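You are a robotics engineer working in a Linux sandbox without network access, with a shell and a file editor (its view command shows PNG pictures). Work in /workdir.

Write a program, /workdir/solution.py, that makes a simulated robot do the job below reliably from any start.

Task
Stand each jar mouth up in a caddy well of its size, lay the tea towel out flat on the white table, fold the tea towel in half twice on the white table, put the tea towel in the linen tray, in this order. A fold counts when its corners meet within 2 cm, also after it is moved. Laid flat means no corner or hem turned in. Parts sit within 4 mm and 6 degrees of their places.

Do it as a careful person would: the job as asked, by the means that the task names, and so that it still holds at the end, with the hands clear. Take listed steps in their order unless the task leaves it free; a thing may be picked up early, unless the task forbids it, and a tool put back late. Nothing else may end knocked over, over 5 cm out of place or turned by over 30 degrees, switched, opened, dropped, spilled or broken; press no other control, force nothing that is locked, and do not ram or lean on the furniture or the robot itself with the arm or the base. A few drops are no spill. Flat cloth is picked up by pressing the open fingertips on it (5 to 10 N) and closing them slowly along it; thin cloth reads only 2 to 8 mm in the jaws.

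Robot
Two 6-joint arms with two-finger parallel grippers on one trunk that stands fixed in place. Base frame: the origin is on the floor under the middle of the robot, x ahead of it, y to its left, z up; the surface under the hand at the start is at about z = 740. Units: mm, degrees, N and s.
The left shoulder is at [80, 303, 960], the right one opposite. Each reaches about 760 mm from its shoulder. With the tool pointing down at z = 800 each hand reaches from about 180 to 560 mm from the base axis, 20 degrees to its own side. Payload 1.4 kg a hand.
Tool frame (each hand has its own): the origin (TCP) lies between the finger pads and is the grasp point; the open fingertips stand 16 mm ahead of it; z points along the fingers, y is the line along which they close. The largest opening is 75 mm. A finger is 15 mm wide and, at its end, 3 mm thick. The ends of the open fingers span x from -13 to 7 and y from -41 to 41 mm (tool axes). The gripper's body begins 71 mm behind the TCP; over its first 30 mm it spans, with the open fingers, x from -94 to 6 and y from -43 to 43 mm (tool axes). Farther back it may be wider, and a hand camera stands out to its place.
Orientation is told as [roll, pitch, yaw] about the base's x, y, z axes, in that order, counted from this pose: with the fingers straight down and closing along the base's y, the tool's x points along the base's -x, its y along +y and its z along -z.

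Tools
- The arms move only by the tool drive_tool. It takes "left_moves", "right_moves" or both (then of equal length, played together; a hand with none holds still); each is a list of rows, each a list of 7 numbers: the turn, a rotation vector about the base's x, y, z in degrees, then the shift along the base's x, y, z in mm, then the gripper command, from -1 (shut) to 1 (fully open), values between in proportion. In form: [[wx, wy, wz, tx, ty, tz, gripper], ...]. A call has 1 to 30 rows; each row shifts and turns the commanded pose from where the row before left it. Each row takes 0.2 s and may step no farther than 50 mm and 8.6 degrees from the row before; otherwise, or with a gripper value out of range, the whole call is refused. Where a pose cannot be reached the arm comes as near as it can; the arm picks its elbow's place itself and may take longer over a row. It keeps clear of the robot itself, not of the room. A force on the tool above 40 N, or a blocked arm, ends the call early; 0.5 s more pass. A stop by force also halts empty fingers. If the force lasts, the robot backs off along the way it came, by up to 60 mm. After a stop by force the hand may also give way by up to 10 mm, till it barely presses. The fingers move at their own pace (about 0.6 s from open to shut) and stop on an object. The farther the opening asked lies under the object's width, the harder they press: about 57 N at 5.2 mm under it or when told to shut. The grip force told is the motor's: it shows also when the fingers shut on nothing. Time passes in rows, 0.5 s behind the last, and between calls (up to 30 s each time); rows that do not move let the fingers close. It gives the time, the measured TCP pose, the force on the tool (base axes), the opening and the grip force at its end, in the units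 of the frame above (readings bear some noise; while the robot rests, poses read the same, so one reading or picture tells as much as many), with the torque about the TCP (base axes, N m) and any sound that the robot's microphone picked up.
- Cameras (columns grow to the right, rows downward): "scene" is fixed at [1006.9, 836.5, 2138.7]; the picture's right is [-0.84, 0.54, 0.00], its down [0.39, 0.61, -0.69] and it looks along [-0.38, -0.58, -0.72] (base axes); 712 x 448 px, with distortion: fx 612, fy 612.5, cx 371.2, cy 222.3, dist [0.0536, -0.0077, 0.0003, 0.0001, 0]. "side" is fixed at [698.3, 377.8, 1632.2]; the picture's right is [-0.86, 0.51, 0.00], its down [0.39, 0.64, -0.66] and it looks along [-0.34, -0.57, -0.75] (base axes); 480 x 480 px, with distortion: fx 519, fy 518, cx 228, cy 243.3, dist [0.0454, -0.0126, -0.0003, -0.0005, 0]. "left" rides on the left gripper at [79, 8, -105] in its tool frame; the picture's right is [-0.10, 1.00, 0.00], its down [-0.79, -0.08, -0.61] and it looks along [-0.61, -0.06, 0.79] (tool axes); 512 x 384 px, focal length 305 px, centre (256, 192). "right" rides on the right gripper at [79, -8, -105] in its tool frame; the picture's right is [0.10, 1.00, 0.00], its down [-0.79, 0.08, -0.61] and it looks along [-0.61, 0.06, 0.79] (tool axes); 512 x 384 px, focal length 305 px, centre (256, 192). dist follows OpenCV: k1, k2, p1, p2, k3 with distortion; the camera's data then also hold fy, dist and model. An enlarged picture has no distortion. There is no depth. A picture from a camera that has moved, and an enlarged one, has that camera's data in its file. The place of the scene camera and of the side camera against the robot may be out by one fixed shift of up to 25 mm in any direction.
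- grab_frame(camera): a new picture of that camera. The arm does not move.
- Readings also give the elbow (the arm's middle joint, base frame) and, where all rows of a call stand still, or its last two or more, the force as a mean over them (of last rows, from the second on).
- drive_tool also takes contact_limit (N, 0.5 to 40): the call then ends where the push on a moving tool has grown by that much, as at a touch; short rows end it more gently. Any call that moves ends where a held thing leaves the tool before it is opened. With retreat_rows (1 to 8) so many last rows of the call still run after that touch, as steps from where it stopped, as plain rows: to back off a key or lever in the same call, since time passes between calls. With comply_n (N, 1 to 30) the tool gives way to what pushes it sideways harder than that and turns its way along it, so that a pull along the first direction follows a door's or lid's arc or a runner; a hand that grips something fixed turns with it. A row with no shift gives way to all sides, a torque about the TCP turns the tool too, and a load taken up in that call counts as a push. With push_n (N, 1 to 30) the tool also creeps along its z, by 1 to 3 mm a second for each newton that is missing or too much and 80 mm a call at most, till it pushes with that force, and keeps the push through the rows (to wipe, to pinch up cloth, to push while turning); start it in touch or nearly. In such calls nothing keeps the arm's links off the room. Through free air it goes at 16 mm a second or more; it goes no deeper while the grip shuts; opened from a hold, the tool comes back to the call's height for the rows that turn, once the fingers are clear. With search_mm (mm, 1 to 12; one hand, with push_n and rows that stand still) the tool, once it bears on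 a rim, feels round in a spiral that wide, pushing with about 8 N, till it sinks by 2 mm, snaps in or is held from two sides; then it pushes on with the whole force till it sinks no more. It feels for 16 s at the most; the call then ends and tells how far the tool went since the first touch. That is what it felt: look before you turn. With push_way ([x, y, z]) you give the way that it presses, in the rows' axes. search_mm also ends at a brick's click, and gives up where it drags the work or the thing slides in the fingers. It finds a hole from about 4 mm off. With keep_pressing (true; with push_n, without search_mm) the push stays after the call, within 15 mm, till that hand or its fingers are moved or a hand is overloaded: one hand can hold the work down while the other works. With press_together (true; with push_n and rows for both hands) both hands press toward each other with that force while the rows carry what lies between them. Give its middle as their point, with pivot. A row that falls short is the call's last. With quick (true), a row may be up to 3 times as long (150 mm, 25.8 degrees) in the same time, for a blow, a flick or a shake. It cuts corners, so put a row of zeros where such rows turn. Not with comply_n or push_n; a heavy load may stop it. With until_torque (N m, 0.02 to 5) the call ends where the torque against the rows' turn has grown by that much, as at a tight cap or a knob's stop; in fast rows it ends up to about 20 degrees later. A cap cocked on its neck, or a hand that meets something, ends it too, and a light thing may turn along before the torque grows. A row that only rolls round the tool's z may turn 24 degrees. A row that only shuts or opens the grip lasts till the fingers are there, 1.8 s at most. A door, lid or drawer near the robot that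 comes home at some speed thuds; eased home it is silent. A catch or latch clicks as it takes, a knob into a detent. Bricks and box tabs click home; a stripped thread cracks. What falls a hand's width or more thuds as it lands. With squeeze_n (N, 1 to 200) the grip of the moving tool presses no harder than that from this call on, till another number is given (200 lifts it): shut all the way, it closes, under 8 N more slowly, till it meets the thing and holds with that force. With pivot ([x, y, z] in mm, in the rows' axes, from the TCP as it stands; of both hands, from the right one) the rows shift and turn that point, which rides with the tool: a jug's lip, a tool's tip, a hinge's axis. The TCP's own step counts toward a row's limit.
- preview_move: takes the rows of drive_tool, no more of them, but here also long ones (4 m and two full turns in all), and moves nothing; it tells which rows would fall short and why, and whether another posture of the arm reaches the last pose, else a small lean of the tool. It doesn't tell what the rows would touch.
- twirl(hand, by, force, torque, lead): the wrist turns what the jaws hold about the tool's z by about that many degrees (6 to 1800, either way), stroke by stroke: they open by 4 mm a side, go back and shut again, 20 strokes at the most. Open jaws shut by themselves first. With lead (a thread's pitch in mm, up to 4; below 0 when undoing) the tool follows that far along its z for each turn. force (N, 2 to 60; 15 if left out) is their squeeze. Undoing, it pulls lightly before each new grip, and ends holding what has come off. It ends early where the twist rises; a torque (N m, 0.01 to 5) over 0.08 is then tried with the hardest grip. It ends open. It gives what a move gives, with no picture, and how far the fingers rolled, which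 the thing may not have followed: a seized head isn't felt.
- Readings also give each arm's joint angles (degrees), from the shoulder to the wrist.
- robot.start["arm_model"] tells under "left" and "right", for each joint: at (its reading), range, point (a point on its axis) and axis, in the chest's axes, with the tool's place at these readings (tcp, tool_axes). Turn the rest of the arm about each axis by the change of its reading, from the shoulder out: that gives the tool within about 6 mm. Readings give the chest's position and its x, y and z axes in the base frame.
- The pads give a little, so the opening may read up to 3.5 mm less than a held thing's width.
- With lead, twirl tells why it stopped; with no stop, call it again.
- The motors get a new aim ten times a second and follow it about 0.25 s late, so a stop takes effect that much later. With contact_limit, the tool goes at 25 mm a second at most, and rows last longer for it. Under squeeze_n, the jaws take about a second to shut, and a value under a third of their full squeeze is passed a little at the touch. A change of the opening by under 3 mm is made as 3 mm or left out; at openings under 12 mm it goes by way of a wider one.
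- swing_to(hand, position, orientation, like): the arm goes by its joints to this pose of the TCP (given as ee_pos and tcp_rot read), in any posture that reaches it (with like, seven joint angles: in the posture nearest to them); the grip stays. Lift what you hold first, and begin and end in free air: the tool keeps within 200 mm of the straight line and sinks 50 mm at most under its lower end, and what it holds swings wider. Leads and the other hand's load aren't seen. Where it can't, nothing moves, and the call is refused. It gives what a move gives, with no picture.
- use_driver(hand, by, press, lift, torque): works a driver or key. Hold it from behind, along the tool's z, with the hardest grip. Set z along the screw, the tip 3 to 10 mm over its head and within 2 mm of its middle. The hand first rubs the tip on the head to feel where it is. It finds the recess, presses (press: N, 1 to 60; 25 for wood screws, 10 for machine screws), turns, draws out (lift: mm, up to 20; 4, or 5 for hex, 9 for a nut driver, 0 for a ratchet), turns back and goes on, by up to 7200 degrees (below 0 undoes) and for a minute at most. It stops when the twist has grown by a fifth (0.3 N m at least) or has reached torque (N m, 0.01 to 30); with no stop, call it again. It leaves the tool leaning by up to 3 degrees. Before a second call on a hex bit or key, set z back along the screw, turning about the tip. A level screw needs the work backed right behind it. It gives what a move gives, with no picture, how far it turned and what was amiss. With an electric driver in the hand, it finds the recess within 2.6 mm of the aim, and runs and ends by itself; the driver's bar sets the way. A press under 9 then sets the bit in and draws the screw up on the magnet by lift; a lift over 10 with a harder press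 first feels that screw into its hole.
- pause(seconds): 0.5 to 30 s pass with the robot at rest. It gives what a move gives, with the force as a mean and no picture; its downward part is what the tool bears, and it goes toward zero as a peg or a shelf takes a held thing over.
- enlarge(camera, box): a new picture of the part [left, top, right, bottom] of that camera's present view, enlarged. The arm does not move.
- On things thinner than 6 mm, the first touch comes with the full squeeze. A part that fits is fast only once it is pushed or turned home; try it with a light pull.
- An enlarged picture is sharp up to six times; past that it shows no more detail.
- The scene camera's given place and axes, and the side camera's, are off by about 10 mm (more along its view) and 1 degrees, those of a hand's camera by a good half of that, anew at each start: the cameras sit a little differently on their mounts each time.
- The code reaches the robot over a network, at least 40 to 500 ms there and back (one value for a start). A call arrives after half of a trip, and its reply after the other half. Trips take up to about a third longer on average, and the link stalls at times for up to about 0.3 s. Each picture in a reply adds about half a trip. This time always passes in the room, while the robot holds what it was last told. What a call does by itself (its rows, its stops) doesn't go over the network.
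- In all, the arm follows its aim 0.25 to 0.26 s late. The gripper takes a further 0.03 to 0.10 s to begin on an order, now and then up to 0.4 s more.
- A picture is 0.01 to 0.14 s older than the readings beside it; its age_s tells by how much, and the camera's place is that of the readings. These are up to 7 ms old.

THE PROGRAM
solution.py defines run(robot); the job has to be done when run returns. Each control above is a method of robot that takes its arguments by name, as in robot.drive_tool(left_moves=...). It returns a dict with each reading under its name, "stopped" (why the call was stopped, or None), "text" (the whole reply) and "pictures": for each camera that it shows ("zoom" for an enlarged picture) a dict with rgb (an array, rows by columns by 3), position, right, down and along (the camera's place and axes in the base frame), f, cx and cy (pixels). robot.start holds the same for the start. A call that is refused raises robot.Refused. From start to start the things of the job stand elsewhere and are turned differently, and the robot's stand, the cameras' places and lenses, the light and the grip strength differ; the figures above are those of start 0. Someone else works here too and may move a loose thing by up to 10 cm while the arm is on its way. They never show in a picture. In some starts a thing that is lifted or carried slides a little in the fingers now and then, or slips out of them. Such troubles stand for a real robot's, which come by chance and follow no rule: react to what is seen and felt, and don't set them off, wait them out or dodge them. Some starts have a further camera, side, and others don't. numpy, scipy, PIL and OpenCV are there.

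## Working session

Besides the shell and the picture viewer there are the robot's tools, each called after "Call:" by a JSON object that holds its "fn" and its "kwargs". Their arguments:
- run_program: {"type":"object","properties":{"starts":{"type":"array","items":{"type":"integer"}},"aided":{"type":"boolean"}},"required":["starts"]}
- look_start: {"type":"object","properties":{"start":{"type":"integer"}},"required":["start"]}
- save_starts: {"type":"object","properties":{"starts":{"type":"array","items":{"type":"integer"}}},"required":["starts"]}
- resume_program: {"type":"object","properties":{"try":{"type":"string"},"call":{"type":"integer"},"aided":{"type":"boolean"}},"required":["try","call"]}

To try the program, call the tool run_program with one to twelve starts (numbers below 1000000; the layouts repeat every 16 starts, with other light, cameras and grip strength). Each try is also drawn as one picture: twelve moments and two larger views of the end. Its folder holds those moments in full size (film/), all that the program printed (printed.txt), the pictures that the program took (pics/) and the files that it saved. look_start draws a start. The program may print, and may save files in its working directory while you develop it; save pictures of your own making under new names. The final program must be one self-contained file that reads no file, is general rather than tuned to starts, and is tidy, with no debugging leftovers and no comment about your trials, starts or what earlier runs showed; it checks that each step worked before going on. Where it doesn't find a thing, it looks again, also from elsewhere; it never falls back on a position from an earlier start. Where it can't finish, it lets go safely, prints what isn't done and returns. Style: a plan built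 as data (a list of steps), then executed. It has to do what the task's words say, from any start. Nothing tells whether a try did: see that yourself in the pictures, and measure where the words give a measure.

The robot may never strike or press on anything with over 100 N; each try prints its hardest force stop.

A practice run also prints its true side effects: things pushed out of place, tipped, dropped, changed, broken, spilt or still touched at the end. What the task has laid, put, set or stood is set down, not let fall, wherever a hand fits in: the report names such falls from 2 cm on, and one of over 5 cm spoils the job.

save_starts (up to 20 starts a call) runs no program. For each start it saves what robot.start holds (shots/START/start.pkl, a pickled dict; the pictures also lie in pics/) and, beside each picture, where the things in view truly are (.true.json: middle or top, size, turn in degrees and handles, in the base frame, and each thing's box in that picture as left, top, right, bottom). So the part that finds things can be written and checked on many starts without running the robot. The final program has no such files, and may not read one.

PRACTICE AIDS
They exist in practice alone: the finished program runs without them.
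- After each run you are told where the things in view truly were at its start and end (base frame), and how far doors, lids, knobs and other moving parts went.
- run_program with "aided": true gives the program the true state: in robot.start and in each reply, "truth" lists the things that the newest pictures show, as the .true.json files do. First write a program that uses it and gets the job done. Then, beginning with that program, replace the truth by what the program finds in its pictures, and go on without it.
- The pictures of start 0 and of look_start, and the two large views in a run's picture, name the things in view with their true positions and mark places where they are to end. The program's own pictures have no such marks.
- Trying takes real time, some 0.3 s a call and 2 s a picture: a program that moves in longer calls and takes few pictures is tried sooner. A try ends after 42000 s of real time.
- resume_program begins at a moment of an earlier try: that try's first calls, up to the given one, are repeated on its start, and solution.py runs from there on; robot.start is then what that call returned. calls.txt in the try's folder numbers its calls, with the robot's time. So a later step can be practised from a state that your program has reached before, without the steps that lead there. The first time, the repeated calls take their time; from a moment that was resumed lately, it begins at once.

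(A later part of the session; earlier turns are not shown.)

View /workdir/view/a.png

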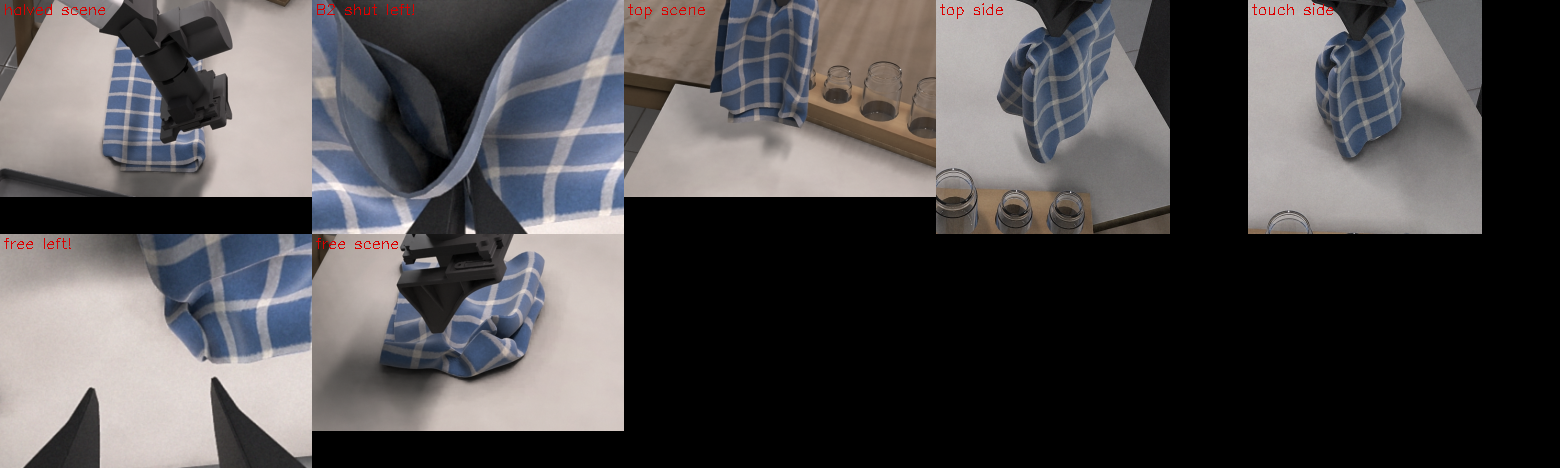

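```bash
cd /workdir; cat dev/t34.py | head -40; cat src/10_arm.py | sed -n 1,195p
```

```text
"""offline feasibility of the whole towel sequence per layout"""
from t14 import *
def poly_towel(st,P):
    t=Towel.__new__(Towel); t.grid=g=Grid(st.room.table.middle,560,2); t.outline=evenly_spaced(at_height(P,740.)); t.mask=cv2.fillPoly(np.zeros(g.points.shape[:2],np.uint8),[np.rint(g.to_cells(t.outline)).astype(np.int32)],1)
    t.points=at_height(g.points[t.mask>0],740.); t.middle=t.points.mean(0); return t
def frame(h):
    e=at_height(np.mean([p.track[-1] for p in h.pulls],0),740.); w=unit(at_height(sum(p.sweep for p in h.pulls),0.)); return e,w,left_of(w)
def rect(st,h,a,d):
    e,w,l=frame(h); e=e+13*w; return poly_towel(st,[e-l*a/2,e+l*a/2,e+l*a/2-w*d,e-l*a/2-w*d])
def show(n,h,t):
    if not h: print('  ',n,'NONE %.0fs'%(time.time()-t)); return
    e,w,l=frame(h); ang=[]
    for p in h.pulls:
        T=p.arm.forward(h.paths[p.arm][SUBSTEPS])[1]; ang.append('%s:l%.0f t%.0f'%(p.arm.name[0],np.arccos(-T[2,2])/DEG,wrap(bearing(T[:,1])-p.outward[0],np.pi)/DEG))
    print('  ',n,'d%.0f c%.0f g%.0f'%(h.kind.drag,h.cost,min(h.mutual_gap,999)),e[:2].astype(int),'w%.0f turn%.0f'%(bearing(w)/DEG,(h.pulls[0].outward[-1]-h.pulls[0].outward[0])/DEG),*ang,'%.0fs'%(time.time()-t)); return h
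if __name__=='__main__':
  for s in map(int,sys.argv[1:]):
    st=fake_station(s); st.room.jars=[Jar(kind_for(w),well_foot(st.room.caddy,w),w) for w in range(4)]; print(s,st.room.tray.place[:2],round(st.room.tray.place[2]/DEG))
    c=at_height([t for t in truth.things(s) if t['name']=='tea towel'][0]['own_corners'],740.); l=left_of(unit(c[3]-c[1])); m=(c[1]+c[3])/2
    tw=poly_towel(st,[c[1],m-70*l,c[3],m+70*l]); t=time.time(); h=show('tips',best_haul(st,tip_spreads(st,tw,c[[1,3]],TIP_PINCH)),t)
    if not h:
        t=time.time(); h=show('fetch',best_haul(st,tip_spreads(st,tw,c[[1]],TIP_PINCH)) or best_haul(st,tip_spreads(st,tw,c[[3]],TIP_PINCH)),t); e,w,l=frame(h); P=np.array([e+30*w,e-170*w+70*l,e-370*w,e-170*w-70*l]); tw=poly_towel(st,P); t=time.time(); h=show('tips',best_haul(st,tip_spreads(st,tw,P[[0,2]],TIP_PINCH)),t)
        if not h: continue
    e,w,l=frame(h); P=np.array([e+l*y-w*x for x,y in((0,-245),(0,245),(240,55),(198,0),(240,-55))]); tw=poly_towel(st,P)
    t=time.time(); h=show('hem',next(filter(None,(best_haul(st,hem_spreads(st,tw,P[a],P[b],replace(CORNER_PINCH,drag=d))) for d in (70,20,-70) for a,b in ((1,2),(4,0)))),None),t)
    if not h: continue
    tw=rect(st,h,310,388); t=time.time(); h=show('fold1',best_haul(st,folds(st,tw,FIRST_FOLD_PINCH)),t)
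    if not h: continue
    tw=rect(st,h,310,190); t=time.time(); h=show('fold2',best_haul(st,folds(st,tw,SECOND_FOLD_PINCH)),t)
    if not h: continue
    tw=rect(st,h,190,150); t=time.time(); h=show('tray',best_haul(st,stowings(st,tw,frame(h)[1])),t)
# --------------------------------------------------------------------------------------------- arm

SHOULDER_OUT, UPPER_ARM, FOREARM, WRIST_LINK = 20.0, 264.0, 252.25, 74.0
FOREARM_BEND = 13.76 * DEG
WRIST_TO_TCP = np.array([44.0, 0.0, 166.4])
JOINT_LOW = np.array([-146, -86, 24, -87, -87, -117]) * DEG
JOINT_HIGH = np.array([146, 116, 172, 87, 87, 117]) * DEG
JOINT_RESERVE = np.array([6, 5, 7, 3, 5, 3]) * DEG
LEAST_WRIST_OUT = 80.0
STIFFNESS = np.array([80.0, 80.0, 80.0, 10.0, 10.0, 10.0])  # N m per radian of lag
FRICTION_LAG = np.array([0.35, 0.75, 0.5, 0.8, 0.8, 0.85]) * DEG
FRICTION_PER_LOAD = np.array([0, 0.05, 0.08, 0, 0, 0]) * DEG
GEAR_PLAY = np.array([0.19, 0.04, 0.05, 0.08, 0.06, 0.05]) * DEG
SAG_PER_LOAD = np.array([0, 0.05, 0.05, 0.45, 0.45, 0]) * DEG
FULL_OPENING = 75.0
FINGERTIP = np.array([0.0, 0.0, 16.0])
CAMERA_MOUNT = {
    "left": (np.array([79.3, 7.9, -104.7]), from_rotvec(np.array([-28.45, -31.37, 91.73]) * DEG)),
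    "right": (np.array([79.3, -7.9, -104.7]), from_rotvec(np.array([-30.55, -27.72, 81.1]) * DEG)),
}

# Balls (x, y, z, radius; tool axes) that cover the hand. A finger's y counts from its pad.
FINGER_BALLS = np.array([
    [-1, 1.5, 13, 3], [4, 2, 6, 3], [-11, 2, 5, 3], [2, 4, -12, 5], [-20, 4, -13, 5],
    [-1, 8, -34, 8], [-36, 8, -33, 8], [-6, 12, -58, 13], [-42, 12, -57, 13], [-80, 12, -61, 13]])
HAND_BALLS = np.array([
    [-20, -22, -85, 28], [-20, 22, -85, 28], [-68, -22, -85, 28], [-68, 22, -85, 28],
    [-50, 0, -122, 42], [-44, 0, -166, 36], [-44, 0, -205, 38],
    [88, 0, -117, 27], [52, 0, -126, 12], [18, 0, -136, 12]])
LIMB_RADII = np.array([46, 46, 46, 46, 46, 46, 46, 66, 52, 50, 46])
FINGER_COUNT = 2 * len(FINGER_BALLS)
HAND_COUNT = FINGER_COUNT + len(HAND_BALLS)

TRUNK_MIDDLE, TRUNK_HALF = np.array([57.0, 0.0]), np.array([123.0, 463.0])
TRUNK_BOTTOM, TRUNK_TOP = 838.0, 892.0
MAST_PLACE, MAST_RADIUS = np.array([-40.0, 0.0]), 35.0


class Arm:
    """Kinematics of one arm, with what has been learnt of its joints and its camera.

    Joint angles are the true ones unless a name says `read`. The motors' readings differ from
    them by fixed offsets, by sag under gravity and by gear play.
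    """

    def __init__(self, name, reading):
        self.name = name
        self.side = 1 if name == "left" else -1
        self.base = np.array([60.0, 300.0 * self.side, 960.0])
        self.offset = np.zeros(6)
        self.mount_error = np.zeros(6)
        self.sense = np.zeros(6)
        self.friction = np.ones(6)
        self.take(reading)
        self.aim = self.read.copy()
        self.opening = self.width

    def take(self, reading):
        position = np.array(reading[self.name + "_ee_pos"], float)
        turn = Rotation.from_euler("xyz", reading[self.name + "_tcp_rot"], degrees=True)
        self.read = self.inverse(position, turn.as_matrix() @ attitude(0, 0))
        self.angles = list(reading[self.name + "_joint angles"])
        self.width = reading[self.name + "_width"]
        self.grip_force = reading[self.name + "_grip_force"]
        self.force = np.array(reading[self.name + "_ft_force"], float)

    @property
    def joints(self):
        return self.to_true(self.read, self.sense)

    @property
    def pose(self):
        return self.forward(self.joints)

    @property
    def tip(self):
        return self.tip_at(self.joints)

    def tip_at(self, q):
        position, tool = self.forward(q)
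        return position + tool @ FINGERTIP

    def to_true(self, read, sense):
        return read + self.offset + SAG_PER_LOAD * self.gravity_load(read) - GEAR_PLAY * sense

    def to_read(self, joints, sense):
        return joints - self.offset - SAG_PER_LOAD * self.gravity_load(joints) + GEAR_PLAY * sense

    def dead_band(self, joints):
        """How far each joint trails its command while it moves."""
        return self.friction * (FRICTION_LAG + FRICTION_PER_LOAD * abs(self.gravity_load(joints)))

    def chain(self, q):
        """A point on each joint's axis, those axes, and the tool's pose."""
        q = np.moveaxis(np.asarray(q, float), -1, 0)
        swivel = turn_about(2, q[0])
        out, across = swivel[..., 0], swivel[..., 1]

        def link(length, pitch):
            return length * (np.sin(pitch)[..., None] * out + np.cos(pitch)[..., None] * UP)

        shoulder = self.base + SHOULDER_OUT * out
        elbow = shoulder + link(UPPER_ARM, q[1])
        wrist = elbow + link(FOREARM, q[1] + q[2] - FOREARM_BEND)
        pitched = swivel @ turn_about(1, q[1] + q[2] + q[3])
        hub = wrist + WRIST_LINK * pitched[..., 2]
        tool = pitched @ turn_about(0, q[4]) @ turn_about(2, q[5])
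        points = np.stack([self.base + 0 * out, shoulder, elbow, wrist, hub, hub], axis=-2)
        axes = np.stack([swivel[..., 2], across, across, across, pitched[..., 0], tool[..., 2]], -2)
        return points, axes, hub + tool @ WRIST_TO_TCP, tool

    def forward(self, q):
        return self.chain(q)[2:]

    def inverse(self, position, tool):
        """Joint angles for tool poses; the elbow comes out straight where they are too far."""
        hub = position - tool @ WRIST_TO_TCP - self.base
        swivel = bearing(hub)
        local = turn_about(2, -swivel) @ tool
        pitch = np.arctan2(local[..., 0, 2], local[..., 2, 2]) % (2 * np.pi)
        out = norm(hub[..., :2]) - SHOULDER_OUT - WRIST_LINK * np.sin(pitch)
        up = hub[..., 2] - WRIST_LINK * np.cos(pitch)
        cosine = (out ** 2 + up ** 2 - UPPER_ARM ** 2 - FOREARM ** 2) / (2 * UPPER_ARM * FOREARM)
        bend = np.arccos(np.clip(cosine, -1, 1))
        shoulder = np.arctan2(out, up) - np.arctan2(
            FOREARM * np.sin(bend), UPPER_ARM + FOREARM * np.cos(bend))
        elbow = bend + FOREARM_BEND
        return np.stack([swivel, shoulder, elbow, pitch - shoulder - elbow,
                         np.arcsin(np.clip(-local[..., 1, 2], -1, 1)),
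                         np.arctan2(local[..., 1, 0], local[..., 1, 1])], axis=-1)

    def reach_tip(self, tip, tool):
        """Joint angles that bring the point between the fingertips to `tip`."""
        return self.inverse(tip - tool @ FINGERTIP, tool)

    def shift_tip(self, q, shift):
        """Postures like q with the fingertips shifted; the hand leans over where the joints would run out."""
        leans = np.outer(np.arange(0, 40, 2), [1, -1]).reshape(-1, *[1] * q.ndim) * DEG
        postures = self.reach_tip(self.tip_at(q) + shift, self.forward(q + leans * np.eye(6)[3])[1])
        slack = np.minimum(self.slack(postures), np.minimum(self.slack(q), 0) - DEG)
        return np.take_along_axis(postures, slack.argmax(axis=0)[None, ..., None], axis=0)[0]

    def slack(self, q):
        """The least angle that any joint has left of its working range; below 0 out of reach."""
        read = q - self.offset
        pitches = np.cumsum(read[..., 1:4], axis=-1) - [0, FOREARM_BEND, 0]
        wrist_out = SHOULDER_OUT + np.sin(pitches) @ [UPPER_ARM, FOREARM, WRIST_LINK]
        ranges = np.minimum(read - JOINT_LOW, JOINT_HIGH - read) - JOINT_RESERVE
        return np.minimum(ranges.min(axis=-1), (wrist_out - LEAST_WRIST_OUT) / UPPER_ARM)

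    def jacobian(self, q, point):
        """How a point that rides on the tool shifts, and how the tool turns, with each joint."""
        points, axes, _, _ = self.chain(q)
        return np.vstack([np.cross(axes, point - points).T, axes.T])

    def gravity_load(self, q):
        """The torque of the arm's own weight on each joint, in N m."""
        points, axes, _, tool = self.chain(q)
        middles = (points[..., 1:4, :] + points[..., 2:5, :]) / 2
        links = [(middles[..., 0, :], 1.5, 2), (middles[..., 1, :], 1.0, 3),
                 (middles[..., 2, :], 0.8, 4), (points[..., 4, :] + 70 * tool[..., 2], 0.8, 6)]
        load = np.zeros(np.shape(q))
        for middle, mass, carriers in links:
            moment = np.cross(middle[..., None, :] - points, -9.81e-3 * mass * UP)
            load[..., :carriers] += (moment * axes).sum(axis=-1)[..., :carriers]
        return load

    def camera_in_tool(self):
        place, axes = CAMERA_MOUNT[self.name]
        return place + self.mount_error[:3], from_rotvec(self.mount_error[3:]) @ axes

    def camera(self, q):
        position, tool = self.forward(q)
        place, axes = self.camera_in_tool()
        return position + tool @ place, tool @ axes

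    def balls(self, q, opening):
        """Centres and radii of balls that cover the fingers, the hand and the arm, in this order."""
        points, axes, position, tool = self.chain(q)
        finger = FINGER_BALLS + [0, opening / 2, 0, 0]
        hand = np.vstack([finger, finger * [1, -1, 1, 1], HAND_BALLS])
        shoulder, elbow, wrist, hub = np.moveaxis(points[..., 1:5, :], -2, 0)
        crest = elbow + 55 * unit(np.cross(wrist - elbow, axes[..., 2, :]))
        limb = [hub - 65 * axes[..., 4, :]]
        limb += [wrist + t * (crest - wrist) for t in np.linspace(0, 1, 6)]
        limb += [elbow + t * (shoulder - elbow) for t in np.linspace(0, 0.6, 4)]
        centres = position[..., None, :] + hand[:, :3] @ np.swapaxes(tool, -1, -2)
        return (np.concatenate([centres, np.stack(limb, axis=-2)], axis=-2),
                np.concatenate([hand[:, 3], LIMB_RADII]))

    def own_gap(self, centres, radii):
        """Distance from the hand to the arm's own shoulder."""
        return (norm(centres - self.base) - radii)[..., :HAND_COUNT].min(axis=-1) - 80
```

```bash
cd /workdir; cat src/45_room.py; cat dev/lg.py
```

```text
# ---------------------------------------------------------------------------------------- the room

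SAFE_RADIUS, SAFE_HEIGHT = 490.0, TABLE_Z + 105


class Room:
    """What is known to stand around the robot."""

    def __init__(self):
        self.table = self.tray = self.caddy = self.jars = None
        self.towel = np.zeros((0, 2))

    @property
    def free_wells(self):
        return [well for well in range(len(WELL_PLACES)) if all(jar.well != well for jar in self.jars)]

    def move_caddy(self, place):
        self.caddy.place[:] = place
        for jar in self.jars:
            if jar.well is not None:
                jar.foot = well_foot(self.caddy, jar.well)

    def from_towel(self, points):
        """Level distance from points to the towel, as it was last seen."""
        return KDTree(self.towel).query(points[..., :2])[0]

    def open_table(self, points):
        """How far the bare table reaches round points on it."""
        return np.min([self.free_space(points), self.tray.outside(points), -self.table.outside(points)], axis=0)

    def before_wall(self, points):
        """How far points lie short of the wall, which runs along the table's far edge."""
        away = self.table.axes[:, 1] * np.sign(self.table.axes[:, 1] @ self.table.middle)
        return TABLE_HALF[1] - (points - self.table.middle) @ away

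    def free_space(self, points, ignore=()):
        """Distance from points to the nearest thing, the table's top aside."""
        height = points[..., 2]
        beside = abs(points[..., :2] - TRUNK_MIDDLE) - TRUNK_HALF
        gaps = [outside_prism(outside_prism(beside[..., 0], beside[..., 1]),
                              np.maximum(height - TRUNK_TOP, TRUNK_BOTTOM - height)),
                norm(points[..., :2] - MAST_PLACE) - MAST_RADIUS - 30]
        if self.table:
            gaps.append(self.before_wall(points))
        if self.caddy and self.caddy not in ignore:
            gaps.append(outside_prism(self.caddy.outside(points), height - CADDY_TOP))
        if self.tray:
            gaps.append(outside_prism(abs(self.tray.outside(points) + 2) - 2, height - TRAY_TOP))
        if self.jars is None:
            gaps.append(height - SAFE_HEIGHT)
        for jar in self.jars or ():
            if jar not in ignore:
                gaps.append(jar.distance(points))
        return np.min(gaps, axis=0)

    def clearance(self, arm, joints, opening=FULL_OPENING, ignore=(), lift=0.0):
        """Distance from an arm to the nearest thing.

        The fingertips may touch the table, and count as higher by `lift` against all else.
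        """
        centres, radii = arm.balls(joints, opening)
        over_table = centres[..., 2] - TABLE_Z + np.where(radii < 6, 25, 0)
        gaps = np.minimum(self.free_space(centres + np.outer(radii < 9, lift * UP), ignore), over_table)
        if not self.table:
            gaps = np.minimum(gaps, SAFE_RADIUS - norm((centres - arm.base)[..., :2]))
        return np.minimum((gaps - radii).min(axis=-1), arm.own_gap(centres, radii))


def gap_between(arm, joints, other, other_joints, openings=(FULL_OPENING, FULL_OPENING)):
    """Distance between the two arms, as they are or, if that is less, as the robot reads them."""
    return np.minimum(*(ball_gap(*arm.balls(joints - share * arm.offset, openings[0]),
                                 *other.balls(other_joints - share * other.offset, openings[1])) for share in (0, 1)))


def ball_gap(mine, my_radii, theirs, their_radii):
    squares = ((mine ** 2).sum(-1)[..., :, None] + (theirs ** 2).sum(-1)[..., None, :]
               - 2 * mine @ np.swapaxes(theirs, -1, -2))
    return (np.sqrt(np.maximum(squares, 0)) - my_radii[:, None] - their_radii).min(axis=(-1, -2))


import pickle,cv2,numpy as np,glob,sys
sys.path.insert(0,'/workdir/dev')
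np.set_printoptions(precision=2,suppress=True,linewidth=200)
def load(run,decode=True):
    out=[]
    with open(f'/workdir/runs/{run}/log.pk','rb') as f:
        while True:
            try: n,k,r=pickle.load(f)
            except EOFError: break
            if decode:
                for p in r['pictures'].values(): p['rgb']=cv2.imdecode(p['rgb'],1)
            out.append((n,k,r))
    return out
def state(run):
    import sol
    S=pickle.load(open(f'/workdir/runs/{run}/state.pk','rb'))
    for vs in S[1:]:
        for v in vs:
            if not hasattr(v,'filled'): v.filled=(v.rgb.max(2)>0).astype(np.uint8) if not v.camera.arm else np.ones(v.rgb.shape[:2],np.uint8)
            v.refresh()
    return S
def to_mine(st,n):
    """rigid map truth->my frame from the caddy"""
    import truth,sol
    c=truth.things(n%16)[0]; T=sol.Landmark.caddy([*c['centre'][:2],np.radians(c['yaw']+90)])
    a=sol.bearing(st.room.caddy.middle)-sol.bearing(T.middle); R=sol.turn_about(2,a); d=st.room.caddy.middle-R@T.middle
    return lambda p:R@np.array(p,float)+d, a
ALL=[0,1,2,3,4,5,6,8,10,11,13,15]
def logviews(run,st):
    """all pictures of a run as Views under st's calibration"""
    import sol
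    out={}
    for i,(n,k,r) in enumerate(load(run)):
        if 'left_ee_pos' in r:
            for a in st.arms:
                old=a.read; a.take(r); a.sense=np.where(abs(a.read-old)>0.002,np.sign(a.read-old),a.sense)
        if n in('grab_frame','enlarge'): out[i]=sol.View(st.cameras[k['camera']],list(r['pictures'].values())[0],st.arms); out[i].truth=r.get('truth')
    return out
```

```bash
cd /workdir; cat > dev/t40.py <<'E'
"""where can two hands work s apart, line at phi from y"""
from t14 import *
st=fake_station(1); st.room.jars=[]; st.room.caddy=None; st.room.tray=None
kind=Pinch(50,0,12,2.5,15)
for s in map(int,sys.argv[1:]):
  for phi in (0,25,45,65,90):
    out=[]
    for x in (320,400,480,550):
        row=[]
        for y in (-120,-40,40,120):
            best=(999,0)
            for sg in ((1,-1) if phi==90 else (1,)):
                u=sg*heading(np.pi/2+phi*DEG); m=np.array([x,y,740.])
                pulls=[Pull(a,m+k*u*s/2+np.outer([0,90,180,90,15],UP),np.full(5,bearing(u)+np.pi/2),10*UP) for a,k in zip(st.arms,(1,-1))]
                h=Haul(st,pulls,kind)
                if h.cost<best[0]: best=(h.cost,h.mutual_gap)
            row.append('%3.0f'%best[0] if best[0]<999 else '  -')
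        out.append(' '.join(row))
    print(s,'%2d'%phi,' | '.join(out),flush=True)
E
cat > /tmp/e.py <<'E'
import sys; sys.path.insert(0,'/workdir/dev')
from ed import *
between('74_towel_steps.py','def folds(','def stowings(','''def folds(station, towel, kind):
    """Ways to halve the towel's length: lifted by its middle line and pulled taut, it hangs and lies down folded."""
    options, sides = [], side_lengths(towel.corners)
    for side in np.argsort(sides)[:2]:
        first, second, third, fourth = np.roll(towel.corners, -side, axis=0)
        start, end = (first + fourth) / 2, (second + third) / 2
        along = unit(end - start)
        grips = np.array([start + 18 * along, end - 18 * along]) + CREASE_ROLL * left_of(along)
        options += lays(station, grips, [left_of(along)] * 2, along, (sides[side], sides[side - 1] / 2), kind, sides[side] - 36 + 22)
    return options


''')
sub('20_rig.py',('''            aims[arm] = np.vstack([aim] + [aim[-1] + torque / STIFFNESS] * rest)''','''            aims[arm] = np.vstack([aim + sliding * torque / STIFFNESS] + [aim[-1] + torque / STIFFNESS] * rest)'''),('press=0.0, rest=1):','press=0.0, rest=1, sliding=False):'))
E
python3 /tmp/e.py
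cat >> dev/kit2.py <<'E'
def twist(st,mid,turn,shift=(0,0,0),force=6,opening=75):
    kind=Pinch(opening,0,12,8,0); k=np.linspace(0,1,5)
    h=best_haul(st,[(0,[Pull(a,mid+np.outer(k,shift),o+k*turn,10*UP)],kind) for a in st.arms for o in np.arange(4)*np.pi/4],8); say('twist',show_haul(h))
    a=h.pulls[0].arm; st.park(st.rig.other(a)); go(st,h); h.press([a],force); p=h.paths[a]
    st.rig.follow({a:p[SUBSTEPS:-2*SUBSTEPS]},.5,press=force,rest=2,sliding=True); tell(st,'twisted',cants(st))
    st.rig.follow({a:p[-2*SUBSTEPS:]},.4); film(st,surroundings(mid,220),['scene','side'],'twisted')
E
cat > dev/x_r.py <<'E'
def experiment(robot):
    st=restore(robot,'/workdir/runs/026_start1/t325.pk'); L,R=st.arms
    tops,way=first_fold(st,0); mid=corners(st).mean(0)+95*way; film(st,surroundings(mid,200),['scene'],'halved')
    twist(st,mid,np.pi/2,at_height([440,0],740.)-mid)
E
sed -i 's/\[\[489,220\],\[491,-168\],\[493,-167\],\[493,220\]\]/[[389,150],[391,150],[393,-157],[393,-160]]/' dev/smoke.sh
dev/smoke.sh; (cd dev; nohup python3 t40.py 155 120 274 350 > /tmp/t40.txt 2>&1 &)
```

```text
2966 lines
[6 3s r8 c10] c1.4 gap53 r [471 -64]>[ 561 -123] l [465 160]>[561 111]
[24 53s r10 c11] twist c0.9 gap999 r [486  -4]>[440   0]
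[34 75s r10 c11] END maxrss 294
2962 lines
```

Call:
{"fn": "resume_program", "kwargs": {"try": "026_start1", "call": 325, "aided": true}}

```text
start 1: the program ran to its end; ended at 743 s after 30 calls; force stops 0; side effects: none; picture: runs/030_start1/film.png
truly, at the start (base frame, mm): jar caddy middle [563.0, 397.0, 757.0], turned -108.0 degrees; small washed jar middle [315.0, 358.0, 773.0], turned 122.0 degrees; small washed jar middle [332.0, 94.0, 773.0], turned -70.0 degrees; large washed jar middle [498.0, 188.0, 787.0], turned 0.0 degrees; large washed jar middle [415.0, 139.0, 787.0], turned -31.0 degrees; tea towel middle [500.0, -30.0, 761.0], its own corners [[495.0, -18.0, 745.0], [471.0, -165.0, 755.0], [515.0, -67.0, 799.0], [549.0, 115.0, 741.0]], 24% lying open; white table top [542.0, -35.0, 740.0], turned 90.0 degrees; tray top [442.0, -355.0, 744.0], turned -90.0 degrees; linen tray middle [442.0, -355.0, 752.0], turned -90.0 degrees
truly, at the end (base frame, mm): jar caddy middle [559.0, 400.0, 757.0], turned -108.0 degrees; small washed jar middle [512.0, 415.0, 783.0], turned 52.0 degrees; small washed jar middle [453.0, 433.0, 783.0], turned -5.0 degrees; large washed jar middle [581.0, 392.0, 797.0], turned 5.0 degrees; large washed jar middle [655.0, 369.0, 797.0], turned -1.0 degrees; tea towel middle [463.0, -36.0, 742.0], its own corners [[340.0, 97.0, 741.0], [352.0, 106.0, 741.0], [394.0, -199.0, 743.0], [400.0, -209.0, 744.0]], 51% lying open; white table top [542.0, -35.0, 740.0], turned 90.0 degrees; tray top [442.0, -355.0, 744.0], turned -90.0 degrees; linen tray middle [442.0, -355.0, 752.0], turned -90.0 degrees; pipe lamp leaflet middle [537.0, -250.0, 543.0], turned -90.0 degrees
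```

```bash
cd /workdir; dev/r.sh; cat /tmp/t40.txt
```

```text
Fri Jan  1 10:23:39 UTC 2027
runs/030_start1/
[6 671s] c1.2 gap77 r [ 444 -131]>[ 561 -136] l [459 144]>[561 164]
[16 704s] pinched [[ 3 1 -1] [-5 0 -4]] [[628 163 6] [303 178 1] [270 -134 1] [626 -152 2]] [324 355 315 313 464 461] 0.88 758.0 [2.3 41.6 2.3 26.4]
[21 720s] fold1 [[386 172 1] [398 177 1] [388 -132 3] [392 -144 4]] [13 12 316 309 304 321] 0.52 753.0 [46.0 0.2 46.0 0.1]
[22 720s] twist c0.9 gap999 l [486 18]>[440 0]
[27 740s] twisted [l np.float642.0 [435.2 11.7 -0.2] [ 4 -0 6] 74.9 0.1] [[341 106 1] [353 115 1] [398 -188 3] [404 -198 4]] [14 11 310 306 299 317] 0.51 752.0 [74.9 0.1 46.0 0.0]
[30 743s] END maxrss 293
155  0   2   4   3   2 |   2   2   2   2 |   1   2   2   2 |   3   2   2   3
155 25   8   9   7   5 |   3   2   6   4 |   2   3   2   6 |   5  14  14  28
155 45   -   -   -   - |   8   7  13  10 |  10  10  18  29 |   -   -  22   -
155 65   -   -   -   - |   -   -   -   - |   -   -   -  23 |   -   -  23   -
155 90   -   -   -   - |   -   -   -   - |   -   -  20  18 |   -   -   -  21
120  0   6   6  12  11 |   6   6   6  10 |   2   4   6   5 |   6   3   3  10
120 25   9   6  14  13 |   9   7   6  11 |   5   8   6  11 |   -  16  17  36
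120 45   -   -   -   - |  14  14  10  19 |  14  16  25  38 |   -   -   -   -
120 65   -   -   -   - |  16   8  14   - |   -   -   -   - |   -   -   -   -
120 90   -   -   -   - |   -   -   -   - |   -   -   -   - |   -   -   -   -
274  0   0   0   1   0 |   0   0   0   1 |   1   1   1   1 |   2   2   2   2
274 25   2   1   1   1 |   1   1   1   1 |   1   1   1   5 |   2   5  14  28
274 45  10   6   6   6 |   2   1   1   5 |   1   1   8  17 |   2   7  28   -
274 65   -   -   -   - |   -   -   -   - |   2   2  14  29 |   6  16   -   -
274 90   -   -   -   - |   -   -   -  26 |   -   -   -   - |   -   -   -   -
350  0   0   0   0   0 |   0   0   0   0 |   1   1   1   1 |   2   1   1   2
350 25   1   1   1   1 |   1   0   1   1 |   1   1   1   6 |   2   5  14  46
350 45   -   -   -   - |   1   1   2   4 |   1   2   5  14 |   5  14  28   -
350 65   -   -   -   - |  13  15   9  18 |   2   2   6   - |  14   -   -   -
350 90   -   -   -   - |   -   -   -   - |  11   -   -  11 |   -   -   -   -
```

View /workdir/view/a.png

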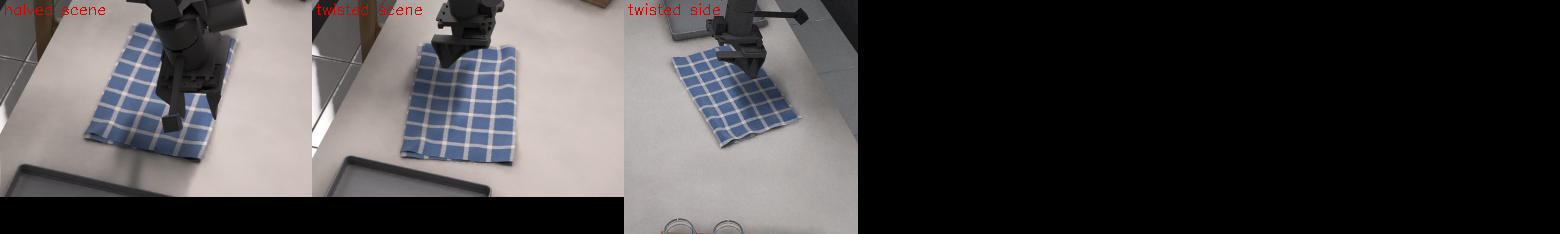

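```bash
cd /workdir
cat > dev/t41.py <<'E'
"""tips call by call"""
import sys; from lg import *
import sol; from sol import *
sys.modules['__main__'].__dict__.update({k:v for k,v in sol.__dict__.items() if isinstance(v,type)})
import lg
run,a,b=sys.argv[1],int(sys.argv[2]),int(sys.argv[3])
L=lg.load(run,False)
class Rb: start=L[0][2]
st=pickle.load(open('/workdir/runs/026_start1/t325.pk','rb')) if len(sys.argv)<5 else pickle.load(open(sys.argv[4],'rb'))
for i,(n,k,r) in enumerate(L):
    if 'left_ee_pos' not in r: continue
    for m in st.arms:
        old=m.read; m.take(r); m.sense=np.where(abs(m.read-old)>0.002,np.sign(m.read-old),m.sense)
    if a<=i<=b:
        t=[t for t in r.get('truth',[]) if t['name']=='tea towel']
        print(i,*[f"{(m.tip-[0,0,740]).round(1)} c{m.pose[1][2,1]/DEG:.1f} {m.force.round().astype(int)} {m.width} {m.grip_force}|" for m in st.arms],np.array(t[0]['own_corners'])[:,:2].astype(int).ravel() if t else '',r['stopped'] or '')
E
cd dev; python3 t41.py 030_start1 6 21 | ./c.sh; grep -n "def save\|def restore" -A12 jr.py tw.py harness.py | head -50
```

```text
tw.py:22:def restore(robot,path):
tw.py-23-    import types
tw.py-24-    m=types.ModuleType('sol'); sys.modules['sol']=m; m.__dict__.update({k:v for k,v in globals().items() if isinstance(v,type)})
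tw.py-25-    st,known=pickle.load(open(path,'rb')); st.rig.robot=robot; robot.known={**known,**robot.known}; return st
tw.py-26-def film_hauls(robot,st,name='hauls.png'):
tw.py-27-    """hand pictures after pinch, carry, release of each haul; also saves the state"""
tw.py-28-    rows=[]
tw.py-29-    def shots(h): return [cv2.resize(st.look(st.cameras[a.name]).rgb[0:280,86:426,::-1],(262,216)) if a in h.paths else np.zeros((216,262,3),np.uint8) for a in st.arms]
tw.py-30-    def out():
tw.py-31-        cv2.imwrite(name,np.vstack([np.hstack(r+[0*r[0]]*(6-len(r))) for r in rows]))
tw.py-32-    def pinched(r,h):
tw.py-33-        rows.append(shots(h)); out(); draw_towel(st,st.last_towel,st.last_towel.tag+'h.png',towel_truth(st,robot),h); return show_haul(h),[(p.arm.width,p.arm.grip_force,(p.arm.tip-p.track[0]).round()) for p in h.pulls]
tw.py-34-    def carried(r,h):
--
harness.py:42:def save(st,name):
harness.py-43-    r=st.rig.robot; st.rig.robot=None; t=st.__dict__.pop('last_towel',None); dump((st,SPY.known),name+'.pk'); st.rig.robot=r; st.last_towel=t; say('SAVED',name,'after call',SPY.n)Traceback (most recent call last):
  File "/workdir/dev/t41.py", line 12, in <module>
    for m in st.arms:
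             ^^^^^^^
AttributeError: 'tuple' object has no attribute 'arms'
```

```bash
cd /workdir/dev; sed -i "s/^for i,(n,k,r) in enumerate(L):/st=st[0]\nfor i,(n,k,r) in enumerate(L):/" t41.py; python3 t41.py 030_start1 6 21 | ./c.sh; python3 t41.py 028_start1 6 18 | ./c.sh; python3 t41.py 027_start1 6 14 | ./c.sh
```

```text
7 [340.4 122.3 385.7] c31.1 [ 0 -2 1] 49.9 0.1| [ 444.8 -132.5 68.7] c-0.3 [-3 -2 0] 46.4 0.0| [ 662 138 270 170 242 -133 635 -175] 
8 [459.1 143.9 70. ] c0.3 [-4 2 0] 46.0 0.1| [ 445.3 -132.5 68.9] c-0.4 [-3 -1 1] 46.4 0.0| [ 662 138 270 170 242 -133 635 -175] 
9 [459.7 144.4 20.9] c0.3 [0 0 2] 46.0 0.0| [ 446. -128.7 22.7] c-0.3 [ 0 -1 1] 46.4 0.0| [ 662 138 270 170 242 -133 635 -175] 
10 [457.9 144.8 -3.4] c-0.0 [-1 0 11] 45.6 0.0| [ 443.4 -128.9 -0.7] c0.1 [-1 0 10] 46.4 0.0| [ 662 138 270 170 242 -133 635 -175] 
11 [457.9 144.8 -3.4] c-0.0 [-2 1 12] 46.0 0.1| [ 441.2 -133.3 14.9] c0.7 [ 0 1 -1] 46.4 0.1| [ 662 138 270 170 242 -133 635 -175] 
12 [457.9 144.7 -3.4] c-0.0 [-1 0 11] 45.6 0.0| [ 445.2 -131.3 -0.8] c0.1 [ 0 1 13] 46.4 0.1| [ 662 138 270 170 242 -133 635 -175] 
13 [455.6 143.9 -3.6] c-0.5 [-3 0 14] 2.3 41.0| [ 447.1 -131.2 -0.9] c-0.3 [-1 1 13] 2.3 26.2| [ 627 152 303 171 266 -140 621 -163] 
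14 [455.6 143.8 -3.6] c-0.5 [-2 0 13] 2.3 42.1| [ 447. -131.2 -0.9] c-0.3 [-1 1 14] 2.3 26.3| [ 627 152 303 171 266 -140 621 -163] 
15 [455.6 143.8 -3.6] c-0.5 [-2 0 13] 2.3 41.0| [ 447. -131.2 -0.9] c-0.3 [ 0 1 12] 2.3 26.3| [ 627 152 303 171 266 -140 621 -163] 
16 [455.6 143.8 -3.6] c-0.5 [-2 1 13] 2.3 41.6| [ 447. -131.2 -0.9] c-0.3 [ 0 1 13] 2.3 26.4| [ 627 152 303 171 266 -140 621 -163] 
17 [262.7 152. 201.9] c0.1 [ 3 -1 0] 2.3 41.2| [ 263.9 -121.1 203.3] c-0.1 [1 2 1] 2.3 26.4| [ 267 172 250 171 256 -131 253 -139] 
18 [262.4 154.9 203.1] c-0.1 [ 1 -4 2] 2.3 40.7| [ 261.7 -124.5 204.6] c0.5 [1 5 0] 2.3 26.1| [ 268 171 254 171 260 -129 257 -139] 
19 [559.3 152.1 15. ] c-0.1 [-7 2 0] 2.3 41.6| [ 558.3 -122.9 13.7] c0.7 [-6 -1 1] 2.3 26.1| [ 385 164 398 169 384 -141 388 -152] 
20 [559.9 153.4 14.6] c-0.2 [-6 1 0] 46.0 0.1| [ 558.2 -122.1 14.2] c0.6 [0 0 0] 46.0 0.0| [ 385 164 398 169 384 -141 388 -152] 
21 [571.2 161.1 88.6] c14.2 [-1 0 -2] 46.0 0.2| [ 571. -131.4 87.1] c-13.6 [ 0 0 -2] 46.0 0.1| [ 385 164 398 169 384 -140 388 -152] 
7 [340.9 121.7 385.2] c31.1 [ 1 -1 1] 49.9 0.1| [ 444.7 -134.7 69.5] c-0.5 [-3 -1 0] 46.4 0.1| [ 662 138 270 170 242 -133 635 -175] 
8 [460.2 146.3 70.3] c0.5 [-4 1 0] 46.0 0.1| [ 445.1 -134.7 69.6] c-0.5 [-4 0 0] 46.4 0.1| [ 662 138 270 170 242 -133 635 -175] 
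9 [459.9 147. 20.7] c0.3 [0 0 2] 46.0 0.0| [ 445.3 -131.2 21.7] c-0.3 [ 0 -1 1] 46.4 0.0| [ 662 138 270 170 242 -133 635 -175] 
10 [458.4 147.4 -3.3] c-0.0 [ 0 0 11] 45.6 0.0| [ 443.7 -131.2 -0.8] c-0.0 [-2 0 10] 46.4 0.0| [ 662 138 270 170 242 -133 635 -175] 
11 [458.4 147.4 -3.3] c-0.0 [-1 0 13] 46.0 0.1| [ 441. -135.4 15.7] c0.5 [ 0 1 -1] 46.4 0.1| [ 662 137 270 170 242 -133 634 -175] 
12 [458.4 147.4 -3.4] c-0.0 [ 0 0 11] 45.6 0.0| [ 443.6 -133.8 -0.8] c0.2 [ 0 1 12] 46.4 0.0| [ 662 137 270 170 242 -133 634 -175] 
13 [456.1 146.6 -3.6] c-0.5 [ 0 -2 13] 2.7 13.1| [ 445.5 -133.7 -0.8] c-0.2 [-1 1 13] 2.3 37.4| [ 630 150 300 172 265 -140 620 -166] 
14 [456.1 146.6 -3.6] c-0.5 [ 1 0 13] 2.7 12.6| [ 445.5 -133.7 -0.8] c-0.2 [-1 2 12] 2.3 37.1| [ 630 150 300 172 265 -140 620 -166] 
15 [456.1 146.6 -3.6] c-0.5 [-1 0 12] 2.7 13.1| [ 445.5 -133.7 -0.8] c-0.2 [-2 1 13] 2.3 37.2| [ 630 150 300 172 265 -140 620 -166] 
16 [456.1 146.6 -3.6] c-0.5 [ 0 -1 14] 2.7 13.6| [ 445.5 -133.7 -0.8] c-0.2 [-1 1 12] 2.3 36.7| [ 630 150 300 172 265 -140 620 -166] 
17 [562.7 134.2 13.4] c0.3 [-7 0 0] 2.7 12.4| [ 560.9 -143.3 13.5] c0.1 [-7 -1 1] 2.3 36.8| [ 384 143 405 154 383 -156 392 -174] 
18 [561.7 134.1 13.7] c0.1 [-7 1 2] 2.7 12.2| [ 560.9 -143.4 13.4] c0.3 [-6 -1 2] 2.3 36.4| [ 384 143 405 154 383 -156 392 -174] 
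7 [341.3 120.9 385.2] c31.2 [ 1 -1 1] 49.9 0.1| [ 430.2 -133.4 68.9] c-0.1 [-4 -1 0] 46.4 0.0| [ 662 138 270 170 242 -133 635 -175] 
8 [445.7 146.6 70.8] c0.3 [0 0 2] 46.0 0.2| [ 430.7 -133.4 69. ] c-0.1 [-4 0 0] 46.4 0.1| [ 662 138 270 170 242 -133 635 -175] 
9 [445. 147. 20.2] c0.0 [1 0 1] 46.0 0.0| [ 432. -130.1 21.9] c-0.2 [0 0 1] 46.4 0.0| [ 662 138 270 170 242 -133 635 -175] 
10 [443.5 148. -3. ] c-0.2 [-2 0 12] 45.6 0.1| [ 430. -130.2 -0.6] c-0.0 [-2 -1 10] 46.4 0.0| [ 662 138 270 170 242 -133 635 -175] 
11 [443.4 148.1 -3. ] c-0.2 [-2 1 12] 46.0 0.1| [ 427.2 -134.5 16.1] c0.6 [ 0 1 -1] 46.4 0.1| [ 662 137 270 170 242 -133 634 -175] 
12 [443.6 148.1 -3.1] c-0.2 [-2 1 10] 45.6 0.0| [ 430.2 -132.8 -0.6] c0.2 [ 0 1 14] 46.4 0.0| [ 662 137 270 170 242 -133 634 -175] 
13 [445.3 147.7 -3.3] c0.1 [-1 -2 13] 2.7 16.9| [ 430.7 -133.3 -0.7] c0.0 [-1 1 12] 2.3 50.5| [ 642 142 285 170 263 -141 619 -172] 
14 [445.3 147.7 -3.3] c0.1 [-1 -1 13] 2.7 17.6| [ 430.7 -133.3 -0.7] c0.0 [-1 1 12] 2.3 50.9| [ 642 142 285 170 263 -141 619 -172] 
```

```bash
cd /workdir; cat dev/tw.py | head -22; cat dev/t33.py; cat src/30_view.py; ls runs/030_start1 runs/030_start1/pics
```

```text
def towel_truth(st,robot):
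    t=robot.known['tea towel']; f=truth_map(st,robot)
    return np.array([f(c) for c in t['own_corners']])
def draw_towel(st,tw,name,true=None,haul=None):
    g=Grid(tw.middle,280,1.25); im=np.dstack([g.merge(tw.views,CLOTH_Z,lambda c:c[...,k]) for k in (2,1,0)])
    im=np.ascontiguousarray(np.clip(im*1.1,0,255).astype(np.uint8)); P=lambda p:tuple(g.to_cells(p).round().astype(int).tolist())
    for p in tw.outline: cv2.circle(im,P(p),0,(0,255,255),1)
    for a,b,al in [(h.start,h.end,h.alignment) for h in tw.hems()]:
        cv2.line(im,P(a),P(b),(0,200,0) if al>.4 else (0,0,255),1); cv2.putText(im,'%.0f %.2f'%(norm(b-a),al),P((a+b)/2-left_of(unit(b-a))*25-[40,0,0]),0,.45,(0,0,0),1)
    if true is not None:
        for k,c in enumerate(true): cv2.circle(im,P(c),3,(255,0,255),-1); cv2.putText(im,'%d:%.0f'%(k,c[2]-740),P(c),0,.45,(255,0,255),1)
    if haul:
        for p in haul.pulls: u=p.arm.pose[1][:,1]*haul.kind.opening/2; s=p.track[0]+haul.kind.lead*heading(p.outward[0]); cv2.line(im,P(s-u),P(s+u),(0,100,255),3); cv2.line(im,P(p.track[0]),P(p.track[-1]),(0,100,255),1)
    cv2.imwrite(name,im)
def show_haul(h):
    return 'c%.1f gap%.0f '%(h.cost,min(h.mutual_gap,999))+' '.join('%s %s>%s'%(p.arm.name[0],p.track[0,:2].astype(int),p.track[-1,:2].astype(int)) for p in h.pulls)
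def trace_see(robot,st):
    def seen(tw,*a,**k):
        c=towel_truth(st,robot); tw.tag='t%03d'%robot.n; draw_towel(st,tw,tw.tag+'.png',c); q=tw.corners; st.last_towel=tw
        return tw.tag,'area %.2f seen %.2f'%(tw.area/TOWEL_AREA,tw.share_seen),'sides',norm(np.roll(q,-1,0)-q).round(),'true',norm(np.roll(c,-1,0)-c).round(),(c[:,2]-740).round(),'err',norm(q[:,None,:2]-c[:,:2]).min(0).round(),robot.known['tea towel'].get('lies_open')
    trace('see_towel',seen)
def restore(robot,path):
"""re-run Towel on the views before saved states: t33.py RUN tag..."""
from lg import *
from sol import *
import types,time
from mont import mont
exec(open('dev/jr.py').read()); exec(open('dev/tw.py').read())
def towel_at(run,tag,V={}):
    st,known=pickle.load(open(f'runs/{run}/{tag}.pk','rb')); n=int(tag[1:4])
    if V.get('run')!=run: V.clear(); V.update(logviews(run,pickle.load(open(f'runs/{run}/{tag}.pk','rb'))[0])); V['run']=run
    ks=sorted(k for k in V if k!='run' and n-6<k<=n); rb=types.SimpleNamespace(known=known)
    return st,Towel(st.room,[V[k] for k in ks]),towel_truth(st,rb),known
if __name__=='__main__':
    ims=[]
    for a in sys.argv[1:]:
        run,tag=a.split(':'); st,tw,c,known=towel_at(run,tag); q=tw.corners
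        print(a,len(tw.views),'area %.2f'%(tw.area/TOWEL_AREA),side_lengths(q).round(),'true',side_lengths(c).round(),'err',(q[norm(q[:,None,:2]-c[:,:2]).argmin(0)]-c)[:,:2].round().tolist(),'rag %.0f'%tw.raggedness,known['tea towel'].get('lies_open'),[int(tw.has_moved(v)) for v in tw.views])
        draw_towel(st,tw,'/tmp/x.png',c); ims.append(cv2.imread('/tmp/x.png'))
    mont(ims,3,'view/a.png',449)
# ---------------------------------------------------------------------------------------- pictures

def picture_pose(picture):
    left, _, right = np.linalg.svd(np.array([picture[k] for k in ("right", "down", "along")]).T)
    return np.array(picture["position"], float), left @ right


def sample(image, pixels, outside=np.nan):
    """The image's values at pixel positions, which are given in an array of any shape."""
    shape = pixels.shape[:-1]
    grid = np.clip(pixels, -1e4, 1e4).astype(np.float32).reshape(-1, shape[-1], 2)
    values = cv2.remap(image, grid, None, cv2.INTER_LINEAR, borderValue=(outside,) * 4)
    return values.reshape(shape + image.shape[2:])


def blur(image, sigma):
    return cv2.GaussianBlur(image.astype(np.float32), (0, 0), sigma)


def disc(radius):
    size = 2 * max(int(round(radius)), 1) + 1
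    return cv2.getStructuringElement(cv2.MORPH_ELLIPSE, (size, size))


class Camera:
    """A camera that is fixed in the room or, with `arm`, rides on a hand."""

    def __init__(self, name, picture, arm=None):
        self.name, self.arm = name, arm
        self.given_pose = picture_pose(picture)
        self.focal, self.centre = picture["f"], np.array([picture["cx"], picture["cy"]])
        self.size = np.array(picture["rgb"].shape[1::-1])
        self.error = np.zeros(6)

    def pose(self, read=None, sense=None):
        if self.arm:
            joints = self.arm.joints if read is None else self.arm.to_true(read, sense)
            return self.arm.camera(joints)
        position, axes = self.given_pose
        return position + axes @ self.error[:3], axes @ from_rotvec(self.error[3:])

    def pixels(self, points, pose):
        """Where points show in the whole picture, from one camera pose or from many."""
        position, axes = pose
        local = (points - position[..., None, :]) @ axes
        return self.centre + self.focal * local[..., :2] / np.maximum(local[..., 2:], 1.0)

    def clear_of_fingers(self, points, pose, margin=15):
        """Which points a hand's camera shows past its own fingers."""
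        column, row = np.moveaxis(self.pixels(points, pose), -1, 0)
        beside = abs(column - self.centre[0])
        lowest = 150 + np.where(beside < 55, 120, np.maximum(beside - 110, 0))
        return (beside < self.centre[0] - margin) & (row > margin) & (row < lowest)


class View:
    """An undistorted picture with the pose of its camera and the places of the arms in it."""

    def __init__(self, camera, picture, arms):
        self.camera, self.rgb = camera, np.asarray(picture["rgb"], np.uint8)
        self.focal, self.centre = picture["f"], np.array([picture["cx"], picture["cy"]]) - 0.5
        self.size = np.array(self.rgb.shape[1::-1])
        self.filled = np.ones(self.rgb.shape[:2], np.uint8)
        if picture.get("dist") is not None:
            ideal = np.array([[self.focal, 0, self.centre[0]], [0, self.focal, self.centre[1]], UP])
            lens = ideal.copy()
            lens[1, 1] = picture["fy"]
            self.rgb, self.filled = (cv2.undistort(image, lens, np.array(picture["dist"], float), None, ideal)
                                     for image in (self.rgb, self.filled))
        self.postures = [(arm, arm.read, arm.sense, arm.width) for arm in arms]
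        self.posture = ()
        if camera.arm:
            (position, axes), (place, mount) = picture_pose(picture), CAMERA_MOUNT[camera.name]
            tool = axes @ mount.T
            self.posture = (camera.arm.inverse(position - tool @ place, tool), camera.arm.sense)
        self.refresh()

    def refresh(self):
        """Takes over the latest calibration."""
        self.position, self.axes = self.camera.pose(*self.posture)
        return self

    def depth(self, points):
        return (points - self.position) @ self.axes[:, 2]

    def scale(self, point):
        """Pixels to the mm at a point."""
        return self.focal / max(self.depth(point), 1.0)

    def project(self, points):
        local = (points - self.position) @ self.axes
        return self.centre + self.focal * local[..., :2] / np.maximum(local[..., 2:], 1e-2)

    def shows(self, point):
        return self.depth(point) > 40 and (abs(2 * self.project(point) - self.size) < self.size).all()

    def rays(self, pixels):
        return at_height((np.asarray(pixels, float) - self.centre) / self.focal, 1.0) @ self.axes.T

    def on_plane(self, pixels, z):
        rays = self.rays(pixels)
        return self.position + rays * (z - self.position[2]) / np.minimum(rays[..., 2:], -1e-3)

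    def unhidden(self):
        """1 where the picture shows the room, 0 where the robot may be in the way."""
        rim = heading(np.arange(0, 2 * np.pi, np.pi / 4))[:, :2] @ self.axes[:, :2].T
        slab = np.stack(np.meshgrid(np.linspace(-1, 1, 5), np.linspace(-1, 1, 15)), -1) * TRUNK_HALF
        mast = np.linspace(at_height(MAST_PLACE, TRUNK_TOP), at_height(MAST_PLACE, 1500.0), 8)
        bodies = [np.array([at_height(TRUNK_MIDDLE + slab, z) for z in (TRUNK_BOTTOM, TRUNK_TOP)]),
                  mast[:, None] + MAST_RADIUS * rim]
        for arm, read, sense, width in self.postures:
            centres, radii = arm.balls(arm.to_true(read, sense), width)
            parts = [range(7), range(5, 10), range(10, 17), range(15, 20), range(20, 24)]
            if arm is not self.camera.arm:
                parts += [range(20, 27), range(27, 30), (25, 26, 30, 31), range(31, 37), range(36, 41)]
                bodies.append(np.array([centres[-1], arm.base - 40 * UP])[:, None] + 46 * rim)
            bodies += [centres[part, None] + (radii[part, None, None] + 3) * rim for part in map(list, parts)]
        mask = cv2.erode(self.filled, disc(2))
        for body in bodies:
            body = body[self.depth(body) > 15]
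            if len(body) > 2:
                cv2.fillConvexPoly(mask, cv2.convexHull(self.project(body).astype(np.int32)), 0)
        return mask.astype(np.float32)

    def find_edges(self, image, points, normals, reach):
        """Looks across an outline for the steepest drop in brightness, going outward.

        The outline is level; `normals` point out of it. Returns the pixels found, the outline's
        normals in the picture and the strength of each edge (0 where there is none).
        """
        pixels = self.project(points)
        along = unit(self.project(points + 0.5 * np.cross(normals, UP)) - pixels)
        across = along[:, ::-1] * [-1, 1]
        across *= np.sign(((self.project(points + 0.5 * normals) - pixels) * across).sum(1))[:, None]
        offsets = np.arange(-np.ceil(reach) - 1, np.ceil(reach) + 1.1, 0.5)
        profile = sample(image, pixels[:, None] + offsets[:, None] * across[:, None])
        drop = np.nan_to_num(profile[:, :-2] - profile[:, 2:])
        best = drop[:, 1:-1].argmax(axis=1) + 1
        before, peak, after = (drop[np.arange(len(best)), best + i] for i in (-1, 0, 1))
        valid = ~np.isnan(profile).any(axis=1) & (peak >= np.maximum(before, after))
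        shift = offsets[best + 1] + 0.25 * (before - after) / np.minimum(before - 2 * peak + after, -1e-6)
        return pixels + (shift * valid)[:, None] * across, across, peak * valid * (self.depth(points) > 40)


runs/030_start1:
calls.txt
film
film.png
film1.png
log.pk
out.txt
pics
printed.txt
solution.py

runs/030_start1/pics:
372_zoom.json
372_zoom.png
374_left.json
374_left.png
376_right.json
376_right.png
377_zoom.json
377_zoom.png
378_zoom.json
378_zoom.png
395_zoom.json
395_zoom.png
403_zoom.json
403_zoom.png
404_zoom.json
404_zoom.png
```

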